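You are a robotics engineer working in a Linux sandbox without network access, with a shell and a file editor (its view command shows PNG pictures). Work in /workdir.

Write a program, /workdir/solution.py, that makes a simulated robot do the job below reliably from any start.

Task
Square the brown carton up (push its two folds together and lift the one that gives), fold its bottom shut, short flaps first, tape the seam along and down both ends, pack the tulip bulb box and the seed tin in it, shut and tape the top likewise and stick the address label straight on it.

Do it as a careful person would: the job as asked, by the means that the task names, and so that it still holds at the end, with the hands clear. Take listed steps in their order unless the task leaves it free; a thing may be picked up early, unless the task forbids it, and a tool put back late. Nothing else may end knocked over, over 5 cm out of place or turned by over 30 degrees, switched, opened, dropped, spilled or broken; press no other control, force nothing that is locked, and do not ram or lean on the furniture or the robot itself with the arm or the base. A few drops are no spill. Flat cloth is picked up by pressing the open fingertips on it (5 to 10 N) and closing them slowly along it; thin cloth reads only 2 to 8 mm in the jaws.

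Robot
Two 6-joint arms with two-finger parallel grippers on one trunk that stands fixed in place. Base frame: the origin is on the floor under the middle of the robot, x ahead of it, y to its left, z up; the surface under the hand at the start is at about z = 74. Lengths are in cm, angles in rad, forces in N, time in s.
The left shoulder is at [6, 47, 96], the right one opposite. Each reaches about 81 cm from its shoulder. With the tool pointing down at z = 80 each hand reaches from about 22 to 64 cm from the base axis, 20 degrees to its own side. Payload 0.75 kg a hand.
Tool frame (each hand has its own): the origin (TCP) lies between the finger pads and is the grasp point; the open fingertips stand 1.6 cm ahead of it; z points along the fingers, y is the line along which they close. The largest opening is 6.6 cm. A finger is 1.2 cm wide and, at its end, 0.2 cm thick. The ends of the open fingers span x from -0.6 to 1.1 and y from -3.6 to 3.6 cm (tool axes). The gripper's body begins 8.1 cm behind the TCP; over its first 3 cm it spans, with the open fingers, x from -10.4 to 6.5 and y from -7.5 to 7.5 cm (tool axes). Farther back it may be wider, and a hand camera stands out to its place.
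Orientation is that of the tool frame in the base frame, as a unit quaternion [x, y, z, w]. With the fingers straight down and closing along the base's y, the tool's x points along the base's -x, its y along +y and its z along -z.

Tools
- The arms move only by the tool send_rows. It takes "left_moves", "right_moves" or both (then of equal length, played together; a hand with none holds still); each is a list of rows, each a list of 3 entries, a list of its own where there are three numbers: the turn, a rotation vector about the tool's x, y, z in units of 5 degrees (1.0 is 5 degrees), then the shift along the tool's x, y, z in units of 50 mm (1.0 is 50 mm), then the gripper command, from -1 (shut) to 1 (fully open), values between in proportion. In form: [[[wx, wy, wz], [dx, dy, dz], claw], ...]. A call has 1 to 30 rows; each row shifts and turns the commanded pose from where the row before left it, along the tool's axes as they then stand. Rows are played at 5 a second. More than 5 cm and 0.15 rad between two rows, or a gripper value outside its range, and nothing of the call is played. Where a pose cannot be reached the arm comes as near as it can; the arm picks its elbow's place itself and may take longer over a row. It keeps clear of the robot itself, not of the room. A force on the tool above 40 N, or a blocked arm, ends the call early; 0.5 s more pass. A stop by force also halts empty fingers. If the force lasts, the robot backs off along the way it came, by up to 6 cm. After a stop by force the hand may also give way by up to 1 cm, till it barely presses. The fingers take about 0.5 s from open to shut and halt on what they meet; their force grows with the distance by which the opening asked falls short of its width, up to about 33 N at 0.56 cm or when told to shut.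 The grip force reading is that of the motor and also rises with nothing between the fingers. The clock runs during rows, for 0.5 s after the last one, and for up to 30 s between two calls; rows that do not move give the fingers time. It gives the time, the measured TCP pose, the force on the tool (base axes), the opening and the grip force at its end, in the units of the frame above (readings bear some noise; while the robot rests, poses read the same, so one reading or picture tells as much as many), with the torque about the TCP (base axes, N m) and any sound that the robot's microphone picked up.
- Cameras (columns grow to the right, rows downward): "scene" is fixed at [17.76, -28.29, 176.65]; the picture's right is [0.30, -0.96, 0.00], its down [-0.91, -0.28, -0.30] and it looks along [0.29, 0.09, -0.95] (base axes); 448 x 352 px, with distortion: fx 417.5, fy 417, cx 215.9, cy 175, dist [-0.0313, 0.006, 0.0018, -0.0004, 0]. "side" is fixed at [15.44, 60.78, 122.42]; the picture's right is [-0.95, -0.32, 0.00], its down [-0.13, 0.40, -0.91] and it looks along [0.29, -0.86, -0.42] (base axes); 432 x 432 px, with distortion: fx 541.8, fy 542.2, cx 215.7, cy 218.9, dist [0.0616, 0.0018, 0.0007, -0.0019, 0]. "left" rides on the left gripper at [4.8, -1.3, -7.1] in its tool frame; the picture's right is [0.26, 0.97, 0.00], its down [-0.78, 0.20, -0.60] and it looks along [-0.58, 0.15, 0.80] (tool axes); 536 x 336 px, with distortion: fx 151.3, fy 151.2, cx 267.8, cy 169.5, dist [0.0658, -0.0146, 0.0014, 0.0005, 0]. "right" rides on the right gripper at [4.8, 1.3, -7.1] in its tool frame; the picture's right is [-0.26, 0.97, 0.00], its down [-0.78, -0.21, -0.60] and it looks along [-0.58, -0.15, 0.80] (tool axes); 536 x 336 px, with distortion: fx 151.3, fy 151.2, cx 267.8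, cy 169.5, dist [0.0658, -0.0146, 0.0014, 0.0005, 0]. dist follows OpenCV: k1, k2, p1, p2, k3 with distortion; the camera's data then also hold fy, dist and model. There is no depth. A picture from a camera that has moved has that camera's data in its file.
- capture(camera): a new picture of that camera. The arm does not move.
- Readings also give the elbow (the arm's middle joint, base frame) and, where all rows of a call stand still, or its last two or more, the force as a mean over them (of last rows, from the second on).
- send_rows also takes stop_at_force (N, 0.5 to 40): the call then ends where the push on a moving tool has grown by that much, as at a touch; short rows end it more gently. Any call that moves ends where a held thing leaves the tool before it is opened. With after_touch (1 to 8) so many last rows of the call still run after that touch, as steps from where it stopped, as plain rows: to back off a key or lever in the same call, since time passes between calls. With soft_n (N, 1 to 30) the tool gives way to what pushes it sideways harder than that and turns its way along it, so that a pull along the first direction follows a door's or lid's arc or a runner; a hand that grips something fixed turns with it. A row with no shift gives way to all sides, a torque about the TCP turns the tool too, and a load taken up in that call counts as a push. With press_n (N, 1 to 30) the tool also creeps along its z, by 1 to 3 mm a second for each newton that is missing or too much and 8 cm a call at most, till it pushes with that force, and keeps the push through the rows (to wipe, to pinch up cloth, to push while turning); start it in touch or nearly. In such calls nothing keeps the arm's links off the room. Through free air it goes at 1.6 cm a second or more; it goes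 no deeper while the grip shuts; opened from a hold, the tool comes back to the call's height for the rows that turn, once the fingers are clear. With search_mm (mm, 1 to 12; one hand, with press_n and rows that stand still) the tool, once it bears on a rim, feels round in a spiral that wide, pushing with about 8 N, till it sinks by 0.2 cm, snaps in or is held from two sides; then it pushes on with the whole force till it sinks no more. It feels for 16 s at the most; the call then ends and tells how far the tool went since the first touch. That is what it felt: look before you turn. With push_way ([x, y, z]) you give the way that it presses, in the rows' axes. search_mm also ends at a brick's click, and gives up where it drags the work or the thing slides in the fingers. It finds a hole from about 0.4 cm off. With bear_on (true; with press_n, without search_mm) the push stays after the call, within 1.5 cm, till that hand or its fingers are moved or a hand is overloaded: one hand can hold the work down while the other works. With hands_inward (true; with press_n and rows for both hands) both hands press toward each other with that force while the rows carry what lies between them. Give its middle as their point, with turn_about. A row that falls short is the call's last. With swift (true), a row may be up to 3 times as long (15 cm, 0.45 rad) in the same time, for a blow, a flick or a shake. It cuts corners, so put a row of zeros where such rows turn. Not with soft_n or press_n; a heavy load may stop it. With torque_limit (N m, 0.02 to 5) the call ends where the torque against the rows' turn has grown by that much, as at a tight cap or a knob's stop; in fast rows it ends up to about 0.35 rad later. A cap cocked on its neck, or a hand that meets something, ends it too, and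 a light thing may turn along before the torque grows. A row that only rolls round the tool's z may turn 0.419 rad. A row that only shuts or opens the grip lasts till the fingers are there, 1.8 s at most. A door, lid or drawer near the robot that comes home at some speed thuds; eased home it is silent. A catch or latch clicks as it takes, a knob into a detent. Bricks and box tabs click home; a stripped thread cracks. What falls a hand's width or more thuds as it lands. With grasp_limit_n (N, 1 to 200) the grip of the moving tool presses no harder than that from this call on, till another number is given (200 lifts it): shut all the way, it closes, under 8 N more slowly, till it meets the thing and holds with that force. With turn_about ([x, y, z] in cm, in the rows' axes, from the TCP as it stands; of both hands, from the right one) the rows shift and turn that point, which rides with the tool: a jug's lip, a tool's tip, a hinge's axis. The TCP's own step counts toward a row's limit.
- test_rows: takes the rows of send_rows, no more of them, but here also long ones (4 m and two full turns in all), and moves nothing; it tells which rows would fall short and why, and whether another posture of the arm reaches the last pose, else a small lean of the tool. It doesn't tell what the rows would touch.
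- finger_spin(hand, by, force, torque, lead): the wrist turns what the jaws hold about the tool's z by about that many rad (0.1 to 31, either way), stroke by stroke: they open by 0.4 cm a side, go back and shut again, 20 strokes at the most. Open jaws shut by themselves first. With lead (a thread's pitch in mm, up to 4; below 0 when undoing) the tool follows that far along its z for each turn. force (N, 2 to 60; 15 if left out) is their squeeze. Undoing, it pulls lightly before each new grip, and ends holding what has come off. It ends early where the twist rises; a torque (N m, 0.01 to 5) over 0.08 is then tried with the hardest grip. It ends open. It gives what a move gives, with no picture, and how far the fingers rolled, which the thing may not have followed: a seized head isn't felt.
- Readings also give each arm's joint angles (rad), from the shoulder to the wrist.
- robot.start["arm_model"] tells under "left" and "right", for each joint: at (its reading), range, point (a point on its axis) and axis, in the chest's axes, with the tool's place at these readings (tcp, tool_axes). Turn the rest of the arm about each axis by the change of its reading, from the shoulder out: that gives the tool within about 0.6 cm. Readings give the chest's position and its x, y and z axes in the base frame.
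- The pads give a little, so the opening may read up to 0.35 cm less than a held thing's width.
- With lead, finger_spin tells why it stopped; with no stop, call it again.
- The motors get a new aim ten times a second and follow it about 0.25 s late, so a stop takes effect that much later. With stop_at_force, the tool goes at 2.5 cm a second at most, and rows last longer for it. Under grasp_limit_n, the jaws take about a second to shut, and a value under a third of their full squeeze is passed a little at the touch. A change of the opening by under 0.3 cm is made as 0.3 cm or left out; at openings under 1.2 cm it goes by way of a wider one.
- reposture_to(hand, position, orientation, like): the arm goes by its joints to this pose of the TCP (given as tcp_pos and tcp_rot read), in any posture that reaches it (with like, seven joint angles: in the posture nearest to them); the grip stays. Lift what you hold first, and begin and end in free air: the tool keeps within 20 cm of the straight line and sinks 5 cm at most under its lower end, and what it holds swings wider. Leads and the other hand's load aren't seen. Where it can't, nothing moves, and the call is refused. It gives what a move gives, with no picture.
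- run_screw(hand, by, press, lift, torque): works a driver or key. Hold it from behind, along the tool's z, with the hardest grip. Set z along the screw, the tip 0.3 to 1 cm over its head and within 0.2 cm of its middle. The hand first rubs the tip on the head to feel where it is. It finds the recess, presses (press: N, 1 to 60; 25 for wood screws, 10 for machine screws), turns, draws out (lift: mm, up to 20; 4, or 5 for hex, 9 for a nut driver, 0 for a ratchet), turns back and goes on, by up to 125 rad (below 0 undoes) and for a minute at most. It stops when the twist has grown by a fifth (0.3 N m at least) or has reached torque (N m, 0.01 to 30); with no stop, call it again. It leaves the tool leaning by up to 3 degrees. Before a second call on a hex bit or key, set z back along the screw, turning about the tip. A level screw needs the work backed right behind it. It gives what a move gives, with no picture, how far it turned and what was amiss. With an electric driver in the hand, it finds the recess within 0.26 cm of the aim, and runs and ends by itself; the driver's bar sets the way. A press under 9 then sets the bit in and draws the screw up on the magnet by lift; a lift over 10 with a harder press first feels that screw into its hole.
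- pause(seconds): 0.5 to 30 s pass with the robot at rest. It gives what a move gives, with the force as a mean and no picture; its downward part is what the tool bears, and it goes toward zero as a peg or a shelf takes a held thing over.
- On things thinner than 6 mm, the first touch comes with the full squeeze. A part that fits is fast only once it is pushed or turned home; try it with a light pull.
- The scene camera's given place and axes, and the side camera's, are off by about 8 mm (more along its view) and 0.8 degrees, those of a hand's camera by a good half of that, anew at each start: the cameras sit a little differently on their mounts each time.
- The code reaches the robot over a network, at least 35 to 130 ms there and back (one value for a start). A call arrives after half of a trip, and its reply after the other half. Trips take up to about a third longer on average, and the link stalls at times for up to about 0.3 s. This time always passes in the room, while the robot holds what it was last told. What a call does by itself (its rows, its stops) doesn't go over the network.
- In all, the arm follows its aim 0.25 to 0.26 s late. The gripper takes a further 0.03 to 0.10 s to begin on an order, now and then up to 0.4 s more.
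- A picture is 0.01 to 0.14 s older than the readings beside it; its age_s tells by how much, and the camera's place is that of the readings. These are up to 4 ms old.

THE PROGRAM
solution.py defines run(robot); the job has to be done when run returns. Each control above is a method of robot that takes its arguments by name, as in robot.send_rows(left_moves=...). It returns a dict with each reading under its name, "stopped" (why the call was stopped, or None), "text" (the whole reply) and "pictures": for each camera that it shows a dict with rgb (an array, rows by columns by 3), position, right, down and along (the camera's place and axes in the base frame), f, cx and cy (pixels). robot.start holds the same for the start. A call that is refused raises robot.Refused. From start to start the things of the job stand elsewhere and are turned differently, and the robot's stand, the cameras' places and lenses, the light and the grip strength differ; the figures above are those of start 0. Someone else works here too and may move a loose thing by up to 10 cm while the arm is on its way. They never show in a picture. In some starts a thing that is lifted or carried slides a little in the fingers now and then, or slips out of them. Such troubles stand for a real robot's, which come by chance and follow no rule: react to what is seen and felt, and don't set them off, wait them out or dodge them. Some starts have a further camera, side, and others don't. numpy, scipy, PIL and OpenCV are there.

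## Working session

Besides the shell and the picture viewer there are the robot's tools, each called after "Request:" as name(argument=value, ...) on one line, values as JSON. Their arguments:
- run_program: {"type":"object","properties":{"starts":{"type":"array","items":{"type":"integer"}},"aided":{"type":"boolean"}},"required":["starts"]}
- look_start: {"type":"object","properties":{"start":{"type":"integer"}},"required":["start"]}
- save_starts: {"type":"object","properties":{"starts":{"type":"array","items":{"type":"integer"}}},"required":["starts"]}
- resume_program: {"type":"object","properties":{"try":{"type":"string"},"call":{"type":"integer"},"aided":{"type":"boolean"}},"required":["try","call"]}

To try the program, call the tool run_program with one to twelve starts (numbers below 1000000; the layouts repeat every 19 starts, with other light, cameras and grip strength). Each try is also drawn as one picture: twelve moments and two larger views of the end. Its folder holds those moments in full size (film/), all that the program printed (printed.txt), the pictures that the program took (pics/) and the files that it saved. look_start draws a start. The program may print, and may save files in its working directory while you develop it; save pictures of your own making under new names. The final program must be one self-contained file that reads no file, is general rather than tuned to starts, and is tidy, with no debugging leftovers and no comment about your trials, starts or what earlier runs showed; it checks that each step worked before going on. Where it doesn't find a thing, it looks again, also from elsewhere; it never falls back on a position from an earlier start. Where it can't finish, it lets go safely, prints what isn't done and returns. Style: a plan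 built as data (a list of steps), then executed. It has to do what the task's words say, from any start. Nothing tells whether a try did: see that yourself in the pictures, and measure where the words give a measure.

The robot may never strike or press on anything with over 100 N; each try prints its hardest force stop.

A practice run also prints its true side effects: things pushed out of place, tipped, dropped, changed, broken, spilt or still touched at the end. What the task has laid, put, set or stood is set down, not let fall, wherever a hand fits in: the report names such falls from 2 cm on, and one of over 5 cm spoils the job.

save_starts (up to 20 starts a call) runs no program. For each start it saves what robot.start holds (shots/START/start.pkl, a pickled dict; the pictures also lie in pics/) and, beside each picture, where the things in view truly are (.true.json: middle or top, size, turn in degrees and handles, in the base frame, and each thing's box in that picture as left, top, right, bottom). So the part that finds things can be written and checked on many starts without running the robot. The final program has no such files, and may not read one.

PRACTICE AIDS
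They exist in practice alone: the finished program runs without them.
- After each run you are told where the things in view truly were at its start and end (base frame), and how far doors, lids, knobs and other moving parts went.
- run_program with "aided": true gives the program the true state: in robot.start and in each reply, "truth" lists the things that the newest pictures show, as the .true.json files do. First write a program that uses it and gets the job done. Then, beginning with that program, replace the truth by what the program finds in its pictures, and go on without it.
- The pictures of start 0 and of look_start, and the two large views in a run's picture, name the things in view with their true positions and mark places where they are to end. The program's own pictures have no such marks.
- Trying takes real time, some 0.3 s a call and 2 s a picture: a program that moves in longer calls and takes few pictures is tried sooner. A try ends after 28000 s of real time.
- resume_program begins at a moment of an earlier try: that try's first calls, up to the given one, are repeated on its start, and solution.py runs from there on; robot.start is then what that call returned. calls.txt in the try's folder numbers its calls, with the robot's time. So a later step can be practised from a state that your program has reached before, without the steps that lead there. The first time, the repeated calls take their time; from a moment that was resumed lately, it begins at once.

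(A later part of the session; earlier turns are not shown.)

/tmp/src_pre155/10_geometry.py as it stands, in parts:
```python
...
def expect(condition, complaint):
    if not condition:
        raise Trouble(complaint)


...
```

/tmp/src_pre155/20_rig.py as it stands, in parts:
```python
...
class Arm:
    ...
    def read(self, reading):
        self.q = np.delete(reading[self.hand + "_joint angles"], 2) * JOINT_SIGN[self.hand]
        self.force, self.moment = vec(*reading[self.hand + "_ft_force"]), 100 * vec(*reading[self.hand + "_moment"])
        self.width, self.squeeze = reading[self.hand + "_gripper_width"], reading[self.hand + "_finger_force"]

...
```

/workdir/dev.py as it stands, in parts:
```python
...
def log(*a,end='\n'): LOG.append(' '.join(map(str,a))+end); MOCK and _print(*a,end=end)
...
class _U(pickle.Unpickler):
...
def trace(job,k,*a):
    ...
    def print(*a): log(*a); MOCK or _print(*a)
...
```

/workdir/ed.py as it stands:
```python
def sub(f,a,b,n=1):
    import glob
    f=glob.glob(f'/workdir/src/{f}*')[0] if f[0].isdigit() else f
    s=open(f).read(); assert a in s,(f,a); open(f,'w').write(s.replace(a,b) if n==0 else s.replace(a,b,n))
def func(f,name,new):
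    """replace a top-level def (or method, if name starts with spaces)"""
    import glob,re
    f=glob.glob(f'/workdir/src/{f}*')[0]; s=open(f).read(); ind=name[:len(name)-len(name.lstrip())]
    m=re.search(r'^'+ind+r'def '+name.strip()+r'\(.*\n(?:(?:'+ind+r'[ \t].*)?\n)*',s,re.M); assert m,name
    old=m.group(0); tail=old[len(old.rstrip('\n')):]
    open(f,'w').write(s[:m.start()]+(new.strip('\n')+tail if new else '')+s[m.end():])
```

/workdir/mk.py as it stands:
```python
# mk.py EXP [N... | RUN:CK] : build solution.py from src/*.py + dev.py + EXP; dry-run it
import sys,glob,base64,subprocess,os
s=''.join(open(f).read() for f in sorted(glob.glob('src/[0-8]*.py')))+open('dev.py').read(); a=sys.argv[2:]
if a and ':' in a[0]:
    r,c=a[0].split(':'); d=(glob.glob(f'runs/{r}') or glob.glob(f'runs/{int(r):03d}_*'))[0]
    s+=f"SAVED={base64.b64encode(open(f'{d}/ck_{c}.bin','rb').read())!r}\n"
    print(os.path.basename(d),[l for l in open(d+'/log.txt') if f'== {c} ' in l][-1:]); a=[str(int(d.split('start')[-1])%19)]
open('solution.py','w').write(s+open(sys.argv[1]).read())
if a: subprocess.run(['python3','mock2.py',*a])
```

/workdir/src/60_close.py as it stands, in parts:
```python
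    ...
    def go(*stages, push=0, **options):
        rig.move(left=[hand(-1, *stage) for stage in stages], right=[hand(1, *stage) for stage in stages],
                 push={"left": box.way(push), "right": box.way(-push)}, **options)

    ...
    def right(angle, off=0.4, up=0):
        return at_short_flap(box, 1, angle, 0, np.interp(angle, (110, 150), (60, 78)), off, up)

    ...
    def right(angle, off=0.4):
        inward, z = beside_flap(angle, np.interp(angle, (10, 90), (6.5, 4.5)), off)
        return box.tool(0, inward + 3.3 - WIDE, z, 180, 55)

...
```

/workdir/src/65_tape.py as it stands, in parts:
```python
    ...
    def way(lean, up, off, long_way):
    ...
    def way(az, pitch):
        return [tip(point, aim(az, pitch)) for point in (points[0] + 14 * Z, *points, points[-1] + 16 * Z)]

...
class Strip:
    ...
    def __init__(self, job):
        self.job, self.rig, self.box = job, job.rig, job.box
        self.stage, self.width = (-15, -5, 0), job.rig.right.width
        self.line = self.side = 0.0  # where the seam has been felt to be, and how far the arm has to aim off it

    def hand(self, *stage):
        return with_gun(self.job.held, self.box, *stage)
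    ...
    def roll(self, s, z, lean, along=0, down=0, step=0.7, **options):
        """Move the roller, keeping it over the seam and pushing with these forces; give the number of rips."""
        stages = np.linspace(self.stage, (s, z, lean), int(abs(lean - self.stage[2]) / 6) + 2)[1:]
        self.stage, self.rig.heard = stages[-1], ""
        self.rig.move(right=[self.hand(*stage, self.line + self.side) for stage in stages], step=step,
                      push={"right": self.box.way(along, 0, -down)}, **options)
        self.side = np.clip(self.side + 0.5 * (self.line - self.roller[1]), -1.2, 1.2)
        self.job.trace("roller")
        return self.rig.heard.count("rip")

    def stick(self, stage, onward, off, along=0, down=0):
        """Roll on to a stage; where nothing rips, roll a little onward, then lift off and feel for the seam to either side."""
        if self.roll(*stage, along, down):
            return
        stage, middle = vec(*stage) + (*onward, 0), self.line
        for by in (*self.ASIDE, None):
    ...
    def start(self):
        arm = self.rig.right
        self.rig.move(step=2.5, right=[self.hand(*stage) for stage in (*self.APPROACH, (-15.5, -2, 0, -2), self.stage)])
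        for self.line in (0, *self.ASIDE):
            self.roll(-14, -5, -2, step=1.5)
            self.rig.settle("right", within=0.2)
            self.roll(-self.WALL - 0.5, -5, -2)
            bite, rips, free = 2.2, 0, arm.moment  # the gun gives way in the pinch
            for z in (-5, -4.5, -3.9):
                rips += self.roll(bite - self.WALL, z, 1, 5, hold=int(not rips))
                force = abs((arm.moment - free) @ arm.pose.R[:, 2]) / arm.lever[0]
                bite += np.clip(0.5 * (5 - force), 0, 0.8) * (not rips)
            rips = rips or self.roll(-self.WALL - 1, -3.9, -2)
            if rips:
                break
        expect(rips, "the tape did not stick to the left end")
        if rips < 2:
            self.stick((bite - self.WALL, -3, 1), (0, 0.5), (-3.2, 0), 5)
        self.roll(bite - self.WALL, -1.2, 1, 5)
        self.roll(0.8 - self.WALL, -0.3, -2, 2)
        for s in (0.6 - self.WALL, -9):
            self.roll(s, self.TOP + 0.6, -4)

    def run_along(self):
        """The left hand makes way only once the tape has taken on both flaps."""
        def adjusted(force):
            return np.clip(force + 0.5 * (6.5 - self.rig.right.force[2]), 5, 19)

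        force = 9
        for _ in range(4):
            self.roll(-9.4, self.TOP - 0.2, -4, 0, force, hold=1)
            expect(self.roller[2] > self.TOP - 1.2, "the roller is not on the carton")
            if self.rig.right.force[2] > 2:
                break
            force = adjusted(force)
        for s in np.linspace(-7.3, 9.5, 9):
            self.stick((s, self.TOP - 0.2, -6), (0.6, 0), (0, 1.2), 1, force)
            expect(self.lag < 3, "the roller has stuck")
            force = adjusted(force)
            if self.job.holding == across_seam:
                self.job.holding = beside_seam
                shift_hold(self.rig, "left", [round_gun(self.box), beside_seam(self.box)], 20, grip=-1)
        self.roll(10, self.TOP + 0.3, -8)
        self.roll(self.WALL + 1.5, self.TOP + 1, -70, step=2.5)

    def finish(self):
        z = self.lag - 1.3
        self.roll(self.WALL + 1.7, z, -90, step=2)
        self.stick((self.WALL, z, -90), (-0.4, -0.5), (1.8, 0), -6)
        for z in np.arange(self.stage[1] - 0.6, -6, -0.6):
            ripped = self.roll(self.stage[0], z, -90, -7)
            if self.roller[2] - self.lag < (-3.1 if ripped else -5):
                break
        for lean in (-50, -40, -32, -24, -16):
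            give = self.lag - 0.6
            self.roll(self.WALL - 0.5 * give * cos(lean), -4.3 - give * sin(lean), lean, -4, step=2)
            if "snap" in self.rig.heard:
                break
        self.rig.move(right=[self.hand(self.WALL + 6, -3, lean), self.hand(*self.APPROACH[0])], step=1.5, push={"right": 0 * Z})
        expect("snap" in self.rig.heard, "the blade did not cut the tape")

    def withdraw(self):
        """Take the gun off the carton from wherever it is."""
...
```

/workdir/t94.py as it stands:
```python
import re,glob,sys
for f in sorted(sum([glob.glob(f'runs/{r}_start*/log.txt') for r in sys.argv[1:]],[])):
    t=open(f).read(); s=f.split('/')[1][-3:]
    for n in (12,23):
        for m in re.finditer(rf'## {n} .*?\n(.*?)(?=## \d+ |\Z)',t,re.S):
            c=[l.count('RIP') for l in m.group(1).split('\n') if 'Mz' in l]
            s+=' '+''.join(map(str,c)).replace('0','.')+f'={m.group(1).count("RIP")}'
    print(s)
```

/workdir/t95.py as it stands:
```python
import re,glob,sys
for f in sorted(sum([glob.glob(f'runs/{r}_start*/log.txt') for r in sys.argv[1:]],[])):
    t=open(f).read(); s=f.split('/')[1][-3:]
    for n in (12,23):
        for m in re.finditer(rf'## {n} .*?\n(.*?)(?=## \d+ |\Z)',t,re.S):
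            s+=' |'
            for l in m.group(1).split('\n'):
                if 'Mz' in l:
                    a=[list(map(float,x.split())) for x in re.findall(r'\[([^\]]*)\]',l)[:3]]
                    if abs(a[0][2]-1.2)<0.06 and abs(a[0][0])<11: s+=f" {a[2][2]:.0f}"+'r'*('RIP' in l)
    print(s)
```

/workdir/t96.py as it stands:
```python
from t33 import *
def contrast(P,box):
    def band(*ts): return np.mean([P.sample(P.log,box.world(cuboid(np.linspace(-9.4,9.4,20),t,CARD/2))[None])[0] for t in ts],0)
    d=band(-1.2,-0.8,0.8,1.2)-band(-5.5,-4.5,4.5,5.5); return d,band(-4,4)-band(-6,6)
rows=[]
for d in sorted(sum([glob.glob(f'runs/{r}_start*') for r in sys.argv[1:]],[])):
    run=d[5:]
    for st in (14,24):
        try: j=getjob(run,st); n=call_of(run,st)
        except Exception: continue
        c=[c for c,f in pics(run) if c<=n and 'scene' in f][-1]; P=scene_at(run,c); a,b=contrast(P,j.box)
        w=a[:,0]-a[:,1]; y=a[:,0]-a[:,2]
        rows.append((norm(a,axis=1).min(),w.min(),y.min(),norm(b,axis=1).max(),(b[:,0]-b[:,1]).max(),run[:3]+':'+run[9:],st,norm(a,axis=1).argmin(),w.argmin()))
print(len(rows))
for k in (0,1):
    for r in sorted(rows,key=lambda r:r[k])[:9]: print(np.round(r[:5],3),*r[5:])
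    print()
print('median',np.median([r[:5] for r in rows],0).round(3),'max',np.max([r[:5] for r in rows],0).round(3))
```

```bash
cd /workdir && cat > t98b.py <<'EOF'
import re,glob,sys,numpy as np
R=[]
for f in sorted(sum([glob.glob(f'runs/{r}_start*/log.txt') for r in sys.argv[1:]],[])):
    t=open(f).read()
    for m in re.finditer(r'## (\d+) tape the (\w+).*?\n(.*?)(?=## \d+ |\Z)',t,re.S):
        L=[l for l in m.group(3).split('\n') if 'Mz' in l]
        if len(L)<12 or 'SNAP' not in L[-1]: continue
        A=[[list(map(float,x.split())) for x in re.findall(r'\[([^\]]*)\]',l)] for l in L]
        k=[i for i,a in enumerate(A) if a[0][0]>13.7][0]
        w=[float(re.findall(r'\] (\d\.\d+)',l)[0]) for l in L]
        n=''.join(L[k:]).count('RIP')
        R.append((n,f.split('/')[1][:3]+':'+f.split('/')[1][9:],m.group(2)[0],f'dw{w[k]-w[0]:.2f}>{w[k+3]-w[0]:.2f}',f'f{A[k][2][0]:.0f} |',' '.join(f"{A[i][-1 if len(A[i])>3 else 1][2]:.1f}/{A[i][2][0]:.0f}"+'S'*('SNAP' in L[i])+'R'*('RIP' in L[i]) for i in range(k+1,len(L))),A[k+3][3][1] if len(A[k+3])>3 else ''))
print(np.bincount([r[0] for r in R]))
for r in sorted(R):
    if r[0]<3: print(*r)
EOF
python3 t98b.py 122 123 136 137 141 150 151 154 155 156| cut -c1-150
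```

```text
[ 1  5 35 66  3]
0 155:374 t dw0.00>0.00 f-2 | -1.4/4 -1.9/2 -2.5/0 -3.0/1 -3.8/-0 -4.4/1 -5.0/1 -3.8/2 -3.5/2 -3.2/3S -0.1
1 122:108 b dw0.00>0.11 f-3 | -3.5/7 -4.1/7R -4.7/6 -5.3/4 -5.9/4 -3.8/1 -3.3/1 -3.1/2S 1.4
1 141:279 b dw0.00>0.10 f-3 | -1.1/8R -1.4/2 -2.1/0 -2.5/1 -3.4/0 -2.7/2 -2.6/2S 
1 141:279 t dw0.00>0.03 f-1 | -1.0/5R -1.6/2 -2.2/0 -2.7/0 -3.3/0 -3.8/0 -2.9/3 -2.4/1 -2.4/2S 
1 151:319 b dw0.00>0.12 f-5 | -1.1/12R -1.4/6 -2.1/5 -2.8/5 -2.9/4 -3.0/5S 
1 151:336 b dw0.00>0.11 f-3 | -1.1/8R -1.6/5 -2.1/2 -2.5/5 -3.3/2 -2.0/0 -2.1/3 -2.2/3S 
2 122:100 t dw0.06>0.11 f-3 | -3.3/11R -3.4/9 -4.4/5R -4.8/5 -4.6/4S 0.0
2 122:107 t dw0.00>0.03 f-4 | -2.1/10R -2.3/3 -3.2/3 -3.6/4 -4.5/4R -4.7/4 -4.3/4S -0.7
2 122:108 t dw0.00>0.08 f-2 | -2.7/5 -3.6/7R -4.2/4R -3.9/3 -3.2/2 -3.0/3S 0.5
2 122:109 b dw0.00>0.00 f-6 | -2.2/11R -2.4/3 -3.2/-0 -3.8/2 -4.4/3R -4.6/7 -4.3/5 -4.0/6S -0.9
2 122:111 b dw0.00>0.03 f-7 | -2.1/12R -2.3/5 -3.2/4 -4.2/2R -4.4/6 -3.7/6 -3.5/6S 0.6
2 122:111 t dw0.00>0.03 f-6 | -2.1/10R -2.0/1 -3.2/-0 -3.7/1 -4.4/0R -4.4/4 -3.7/5 -3.5/5S 0.0
2 122:112 b dw0.00>0.01 f-4 | -2.0/12R -2.2/8 -3.0/5 -3.8/3 -4.7/2R -4.7/5 -4.3/5S 0.3
2 122:112 t dw0.00>0.00 f-3 | -2.1/6 -2.7/7R -3.3/4 -3.9/3 -4.5/3R -4.3/2 -4.0/2 -3.6/2S -0.4
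2 122:114 b dw0.00>0.06 f-6 | -2.6/12R -3.4/11 -4.5/1R -4.8/7 -4.3/6S 0.3
2 122:116 b dw0.00>0.04 f-4 | -2.0/14R -2.4/9 -3.3/9 -3.7/8 -4.3/8R -4.5/5 -4.2/6S -0.0
2 122:98 b dw0.00>0.03 f-5 | -2.5/10R -2.7/3 -3.7/1 -4.3/1R -4.6/5 -3.8/5 -3.6/5S -0.0
2 122:98 t dw0.00>0.03 f-3 | -1.9/9R -2.0/-0 -3.0/2R -3.7/5 -3.5/5 -3.3/5S -0.2
2 136:175 b dw0.00>0.00 f-5 | -0.9/12R -1.1/7 -1.8/-0 -2.3/4 -3.0/2R -4.0/6 -3.7/5 -3.6/5S 
2 136:177 b dw0.00>0.00 f-5 | -1.2/11R -1.4/9 -2.0/7 -2.7/7 -3.4/4R -3.9/7 -3.7/5 -3.5/5S 
2 136:177 t dw0.00>0.00 f-5 | -1.4/11R -1.4/4 -2.2/2 -2.9/0 -3.5/3R -4.1/4 -4.0/6 -3.9/6S 
2 136:179 t dw0.00>0.00 f-4 | -1.1/10R -1.4/4 -2.1/4 -2.8/2 -3.3/2R -3.9/5 -3.3/4 -3.3/4S 
2 136:182 b dw0.00>0.02 f-4 | -0.9/12R -1.2/7 -2.0/9 -2.6/7 -3.2/6R -3.5/6 -3.6/4S 
2 136:184 t dw0.00>0.00 f-2 | -0.7/8R -1.0/3 -1.9/2 -2.5/1 -3.0/2 -3.7/2 -4.3/2 -5.0/1 -3.6/4SR 
2 136:188 b dw0.00>0.00 f-4 | -1.3/12R -1.4/2 -2.2/3 -2.7/2 -3.2/2R -4.0/6 -4.0/5S 
2 136:188 t dw0.00>0.00 f-4 | -1.3/9R -1.5/3 -2.3/3 -2.8/2 -3.5/1R -4.2/4 -4.0/4 -3.9/3S 
2 137:172 t dw0.00>0.00 f-4 | -1.6/12R -1.7/2 -2.7/3 -3.2/2R -4.6/5 -4.5/5 -4.5/5S 
2 137:180 b dw0.00>0.00 f-6 | -1.1/12R -1.3/4 -2.1/4 -2.8/5 -3.3/5R -3.9/6 -3.9/5 -3.7/5S 
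2 137:180 t dw0.00>0.00 f-5 | -1.0/12R -1.2/1 -2.0/1 -2.6/0 -3.1/1R -3.9/4 -3.5/5S 
2 137:183 b dw0.00>0.00 f-5 | -1.0/12R -1.1/8 -1.9/6 -2.6/5R -3.8/7 -3.7/5S 
2 137:183 t dw0.00>0.00 f-3 | -1.2/10R -1.5/3 -2.3/2 -2.8/2 -3.3/3R -3.9/4 -3.7/5S 
2 137:222 t dw0.00>0.06 f-3 | -1.2/6 -1.6/6R -2.2/2 -2.9/2 -3.4/3 -2.7/3R -2.8/1 -2.5/3S 
2 141:260 t dw0.00>0.00 f-1 | -0.9/9R -1.3/4 -2.0/2 -2.7/2 -3.3/2 -4.0/3R -4.0/4 -3.7/3S 
2 151:316 b dw0.00>0.03 f-6 | -1.0/11R -1.1/5 -1.9/8 -2.5/7 -3.1/4R -3.2/5 -3.1/6S 
2 151:316 t dw0.00>0.03 f-4 | -1.3/8R -1.7/2 -2.4/1 -3.0/2R -3.3/3 -3.3/3 -3.4/3S 
2 151:318 b dw0.00>0.00 f-3 | -1.3/12R -1.4/4 -2.1/1 -2.7/3 -3.4/1R -4.2/6 -4.0/6S 
2 151:318 t dw0.00>0.00 f-3 | -1.0/10R -1.5/1 -2.2/2 -2.7/1 -3.4/2R -3.8/4 -3.8/4 -3.6/5S 
2 151:319 t dw0.00>0.09 f-5 | -1.2/8R -1.4/1 -2.1/1R -2.6/4 -2.7/4 -2.9/5S 
2 151:327 t dw0.00>0.04 f-6 | -0.9/13R -1.2/7 -1.9/8R -3.2/4 -3.2/6S 
2 151:330 b dw0.00>0.00 f-4 | -1.0/10R -1.2/9 -1.8/7 -2.6/6 -3.1/6R -3.9/6 -3.8/5S 
2 151:336 t dw0.00>0.11 f-2 | -0.7/9R -1.3/5 -1.8/3R -2.0/3 -2.2/3S 
```

```bash
cd /workdir && cp /tmp/src_pre155/45_job.py /tmp/src_pre155/60_close.py /tmp/src_pre155/85_steps.py src/ && sed -i 's/for n in (12,23)/for n in (12,22)/' t94.py t95.py && cat > p_.py <<'EOF'
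from ed import *
sub('65','''        self.line = self.side = 0.0  # where the seam has been felt to be, and how far the arm has to aim off it
''','''        self.line = self.side = 0.0  # where the seam has been felt to be, and how far the arm has to aim off it
        self.midway = False  # between the strip's ends, where a snap means a gap
''')
sub('65','''        self.job.trace("roller")
        return self.rig.heard.count("rip")
''','''        self.job.trace("roller")
        expect(not self.midway or "snap" not in self.rig.heard, "the tape has snapped")
        return self.rig.heard.count("rip")

    def adjusted(self, force, outward):
        """The next push, so that the card comes to push back with a steady force."""
        return np.clip(force + 0.5 * (6 - self.rig.right.force @ outward), 6, 19)
''')
sub('65','''        if rips < 2:
            self.stick((bite - self.WALL, -3, 1), (0, 0.5), (-3.2, 0), 5)
        self.roll(bite - self.WALL, -1.2, 1, 5)
''','''        self.roll(bite + 0.5 - self.WALL, -3, 1, 5)
        self.midway = True
        self.stick((bite + 1 - self.WALL, -1.2, 1), (0.7, 0.3), (-4.9, 0), 5)
''')
sub('65','''        def adjusted(force):
            return np.clip(force + 0.5 * (6.5 - self.rig.right.force[2]), 5, 19)

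''','')
sub('65','force = adjusted(force)','force = self.adjusted(force, Z)',0)
sub('65','''        z = self.lag - 1.3
''','''        z, force, rips = self.lag - 1.3, 8, 0
''')
sub('65','''        for z in np.arange(self.stage[1] - 0.6, -6, -0.6):
            ripped = self.roll(self.stage[0], z, -90, -7)
''','''        self.midway = False
        for z in np.arange(self.stage[1] - 0.6, -6, -0.6):
            ripped = self.roll(self.stage[0], z, -90, -force)
            force, rips = self.adjusted(force, self.box.way(1)), rips + ripped
''')
sub('65','''            self.roll(self.WALL - 0.5 * give''','''            rips += self.roll(self.WALL - 0.5 * give''')
sub('65','''"the blade did not cut the tape")
''','''"the blade did not cut the tape")
        expect(rips, "the tape did not stick down the right end")
''')
EOF
python3 p_.py; sed -n '/^class Strip/,/def withdraw/p' src/65_tape.py
```

```text
class Strip:
    """Lays one strip: up the left end, along the seam, down the right end.
    Each 2 cm that stick are heard to rip; the tape snaps where it is cut, or where it has not stuck for some way."""

    WALL, TOP = LONG + CARD / 2 + ROLLER_RADIUS, CARD / 2 + ROLLER_RADIUS
    APPROACH = (20, 6, -20, -6), (8, 6, -15, -8), (-12, 5, -8, -8), (-15.5, 3, -5, -6)
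    ASIDE = -1.4, 1.4, -3, 3

    def __init__(self, job):
        self.job, self.rig, self.box = job, job.rig, job.box
        self.stage, self.width = (-15, -5, 0), job.rig.right.width
        self.line = self.side = 0.0  # where the seam has been felt to be, and how far the arm has to aim off it
        self.midway = False  # between the strip's ends, where a snap means a gap

    def hand(self, *stage):
        return with_gun(self.job.held, self.box, *stage)

    @property
    def roller(self):
        pose = self.rig.right.pose
        return self.box.local(pose.p + pose.R @ self.rig.right.lever)

    @property
    def lag(self):
        """How far the roller has given way, told by how far the handle has forced the jaws apart."""
        return np.interp(self.rig.right.width - self.width, (0.01, 0.04, 0.8), (0.6, 1.7, 7.5))

    def roll(self, s, z, lean, along=0, down=0, step=0.7, **options):
        """Move the roller, keeping it over the seam and pushing with these forces; give the number of rips."""
        stages = np.linspace(self.stage, (s, z, lean), int(abs(lean - self.stage[2]) / 6) + 2)[1:]
        self.stage, self.rig.heard = stages[-1], ""
        self.rig.move(right=[self.hand(*stage, self.line + self.side) for stage in stages], step=step,
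                      push={"right": self.box.way(along, 0, -down)}, **options)
        self.side = np.clip(self.side + 0.5 * (self.line - self.roller[1]), -1.2, 1.2)
        self.job.trace("roller")
        expect(not self.midway or "snap" not in self.rig.heard, "the tape has snapped")
        return self.rig.heard.count("rip")

    def adjusted(self, force, outward):
        """The next push, so that the card comes to push back with a steady force."""
        return np.clip(force + 0.5 * (6 - self.rig.right.force @ outward), 6, 19)

    def stick(self, stage, onward, off, along=0, down=0):
        """Roll on to a stage; where nothing rips, roll a little onward, then lift off and feel for the seam to either side."""
        if self.roll(*stage, along, down):
            return
        stage, middle = vec(*stage) + (*onward, 0), self.line
        for by in (*self.ASIDE, None):
            if self.roll(*stage, 1.3 * along, 1.3 * down, hold=1):
                return
            expect(by and "snap" not in self.rig.heard, "the tape does not stick")
            if self.roll(*stage + (*off, 0)):
                self.roll(*stage, along, down)
                return
            self.line = middle + by
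            self.roll(*stage + (*off, 0))

    def start(self):
        arm = self.rig.right
        self.rig.move(step=2.5, right=[self.hand(*stage) for stage in (*self.APPROACH, (-15.5, -2, 0, -2), self.stage)])
        for self.line in (0, *self.ASIDE):
            self.roll(-14, -5, -2, step=1.5)
            self.rig.settle("right", within=0.2)
            self.roll(-self.WALL - 0.5, -5, -2)
            bite, rips, free = 2.2, 0, arm.moment  # the gun gives way in the pinch
            for z in (-5, -4.5, -3.9):
                rips += self.roll(bite - self.WALL, z, 1, 5, hold=int(not rips))
                force = abs((arm.moment - free) @ arm.pose.R[:, 2]) / arm.lever[0]
                bite += np.clip(0.5 * (5 - force), 0, 0.8) * (not rips)
            rips = rips or self.roll(-self.WALL - 1, -3.9, -2)
            if rips:
                break
        expect(rips, "the tape did not stick to the left end")
        self.roll(bite + 0.5 - self.WALL, -3, 1, 5)
        self.midway = True
        self.stick((bite + 1 - self.WALL, -1.2, 1), (0.7, 0.3), (-4.9, 0), 5)
        self.roll(0.8 - self.WALL, -0.3, -2, 2)
        for s in (0.6 - self.WALL, -9):
            self.roll(s, self.TOP + 0.6, -4)

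    def run_along(self):
        """The left hand makes way only once the tape has taken on both flaps."""
        force = 9
        for _ in range(4):
            self.roll(-9.4, self.TOP - 0.2, -4, 0, force, hold=1)
            expect(self.roller[2] > self.TOP - 1.2, "the roller is not on the carton")
            if self.rig.right.force[2] > 2:
                break
            force = self.adjusted(force, Z)
        for s in np.linspace(-7.3, 9.5, 9):
            self.stick((s, self.TOP - 0.2, -6), (0.6, 0), (0, 1.2), 1, force)
            expect(self.lag < 3, "the roller has stuck")
            force = self.adjusted(force, Z)
            if self.job.holding == across_seam:
                self.job.holding = beside_seam
                shift_hold(self.rig, "left", [round_gun(self.box), beside_seam(self.box)], 20, grip=-1)
        self.roll(10, self.TOP + 0.3, -8)
        self.roll(self.WALL + 1.5, self.TOP + 1, -70, step=2.5)

    def finish(self):
        z, force, rips = self.lag - 1.3, 8, 0
        self.roll(self.WALL + 1.7, z, -90, step=2)
        self.stick((self.WALL, z, -90), (-0.4, -0.5), (1.8, 0), -6)
        self.midway = False
        for z in np.arange(self.stage[1] - 0.6, -6, -0.6):
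            ripped = self.roll(self.stage[0], z, -90, -force)
            force, rips = self.adjusted(force, self.box.way(1)), rips + ripped
            if self.roller[2] - self.lag < (-3.1 if ripped else -5):
                break
        for lean in (-50, -40, -32, -24, -16):
            give = self.lag - 0.6
            rips += self.roll(self.WALL - 0.5 * give * cos(lean), -4.3 - give * sin(lean), lean, -4, step=2)
            if "snap" in self.rig.heard:
                break
        self.rig.move(right=[self.hand(self.WALL + 6, -3, lean), self.hand(*self.APPROACH[0])], step=1.5, push={"right": 0 * Z})
        expect("snap" in self.rig.heard, "the blade did not cut the tape")
        expect(rips, "the tape did not stick down the right end")

    def withdraw(self):
```

```bash
cd /workdir && cat > p_.py <<'EOF'
from ed import *
sub('65','''        self.roll(bite + 0.5 - self.WALL, -3, 1, 5)
''','')
sub('65','np.linspace(-7.3, 9.5, 9)','np.linspace(-7.3, 9.7, 9)')
sub('65','''expect(by and "snap" not in self.rig.heard, "the tape does not stick")''','''expect(by, "the tape does not stick")''')
EOF
python3 p_.py; cat > e9.py <<'EOF'
TRACE={'roller'}
def run(robot):
    go(robot,0,24)
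EOF
python3 mk.py e9.py 3 13
```

```text
3 calls 258 rows 2099 16s {'7.stand_carton r stand': 0.5} Trouble with 'tape the bottom': the tape has snapped Trouble with 'tape the bottom': the tape has snapped Trouble with 'tape the bottom': the tape has snapped Trouble with 'tape the bottom': the tape has snapped GAVE UP at 12
13 calls 263 rows 2085 15s {'7.stand_carton r room2': 0.0, '7.stand_carton r mount': -1.7} Trouble with 'tape the bottom': the tape has snapped Trouble with 'tape the bottom': the tape has snapped Trouble with 'tape the bottom': the tape has snapped Trouble with 'tape the bottom': the tape has snapped GAVE UP at 12
```

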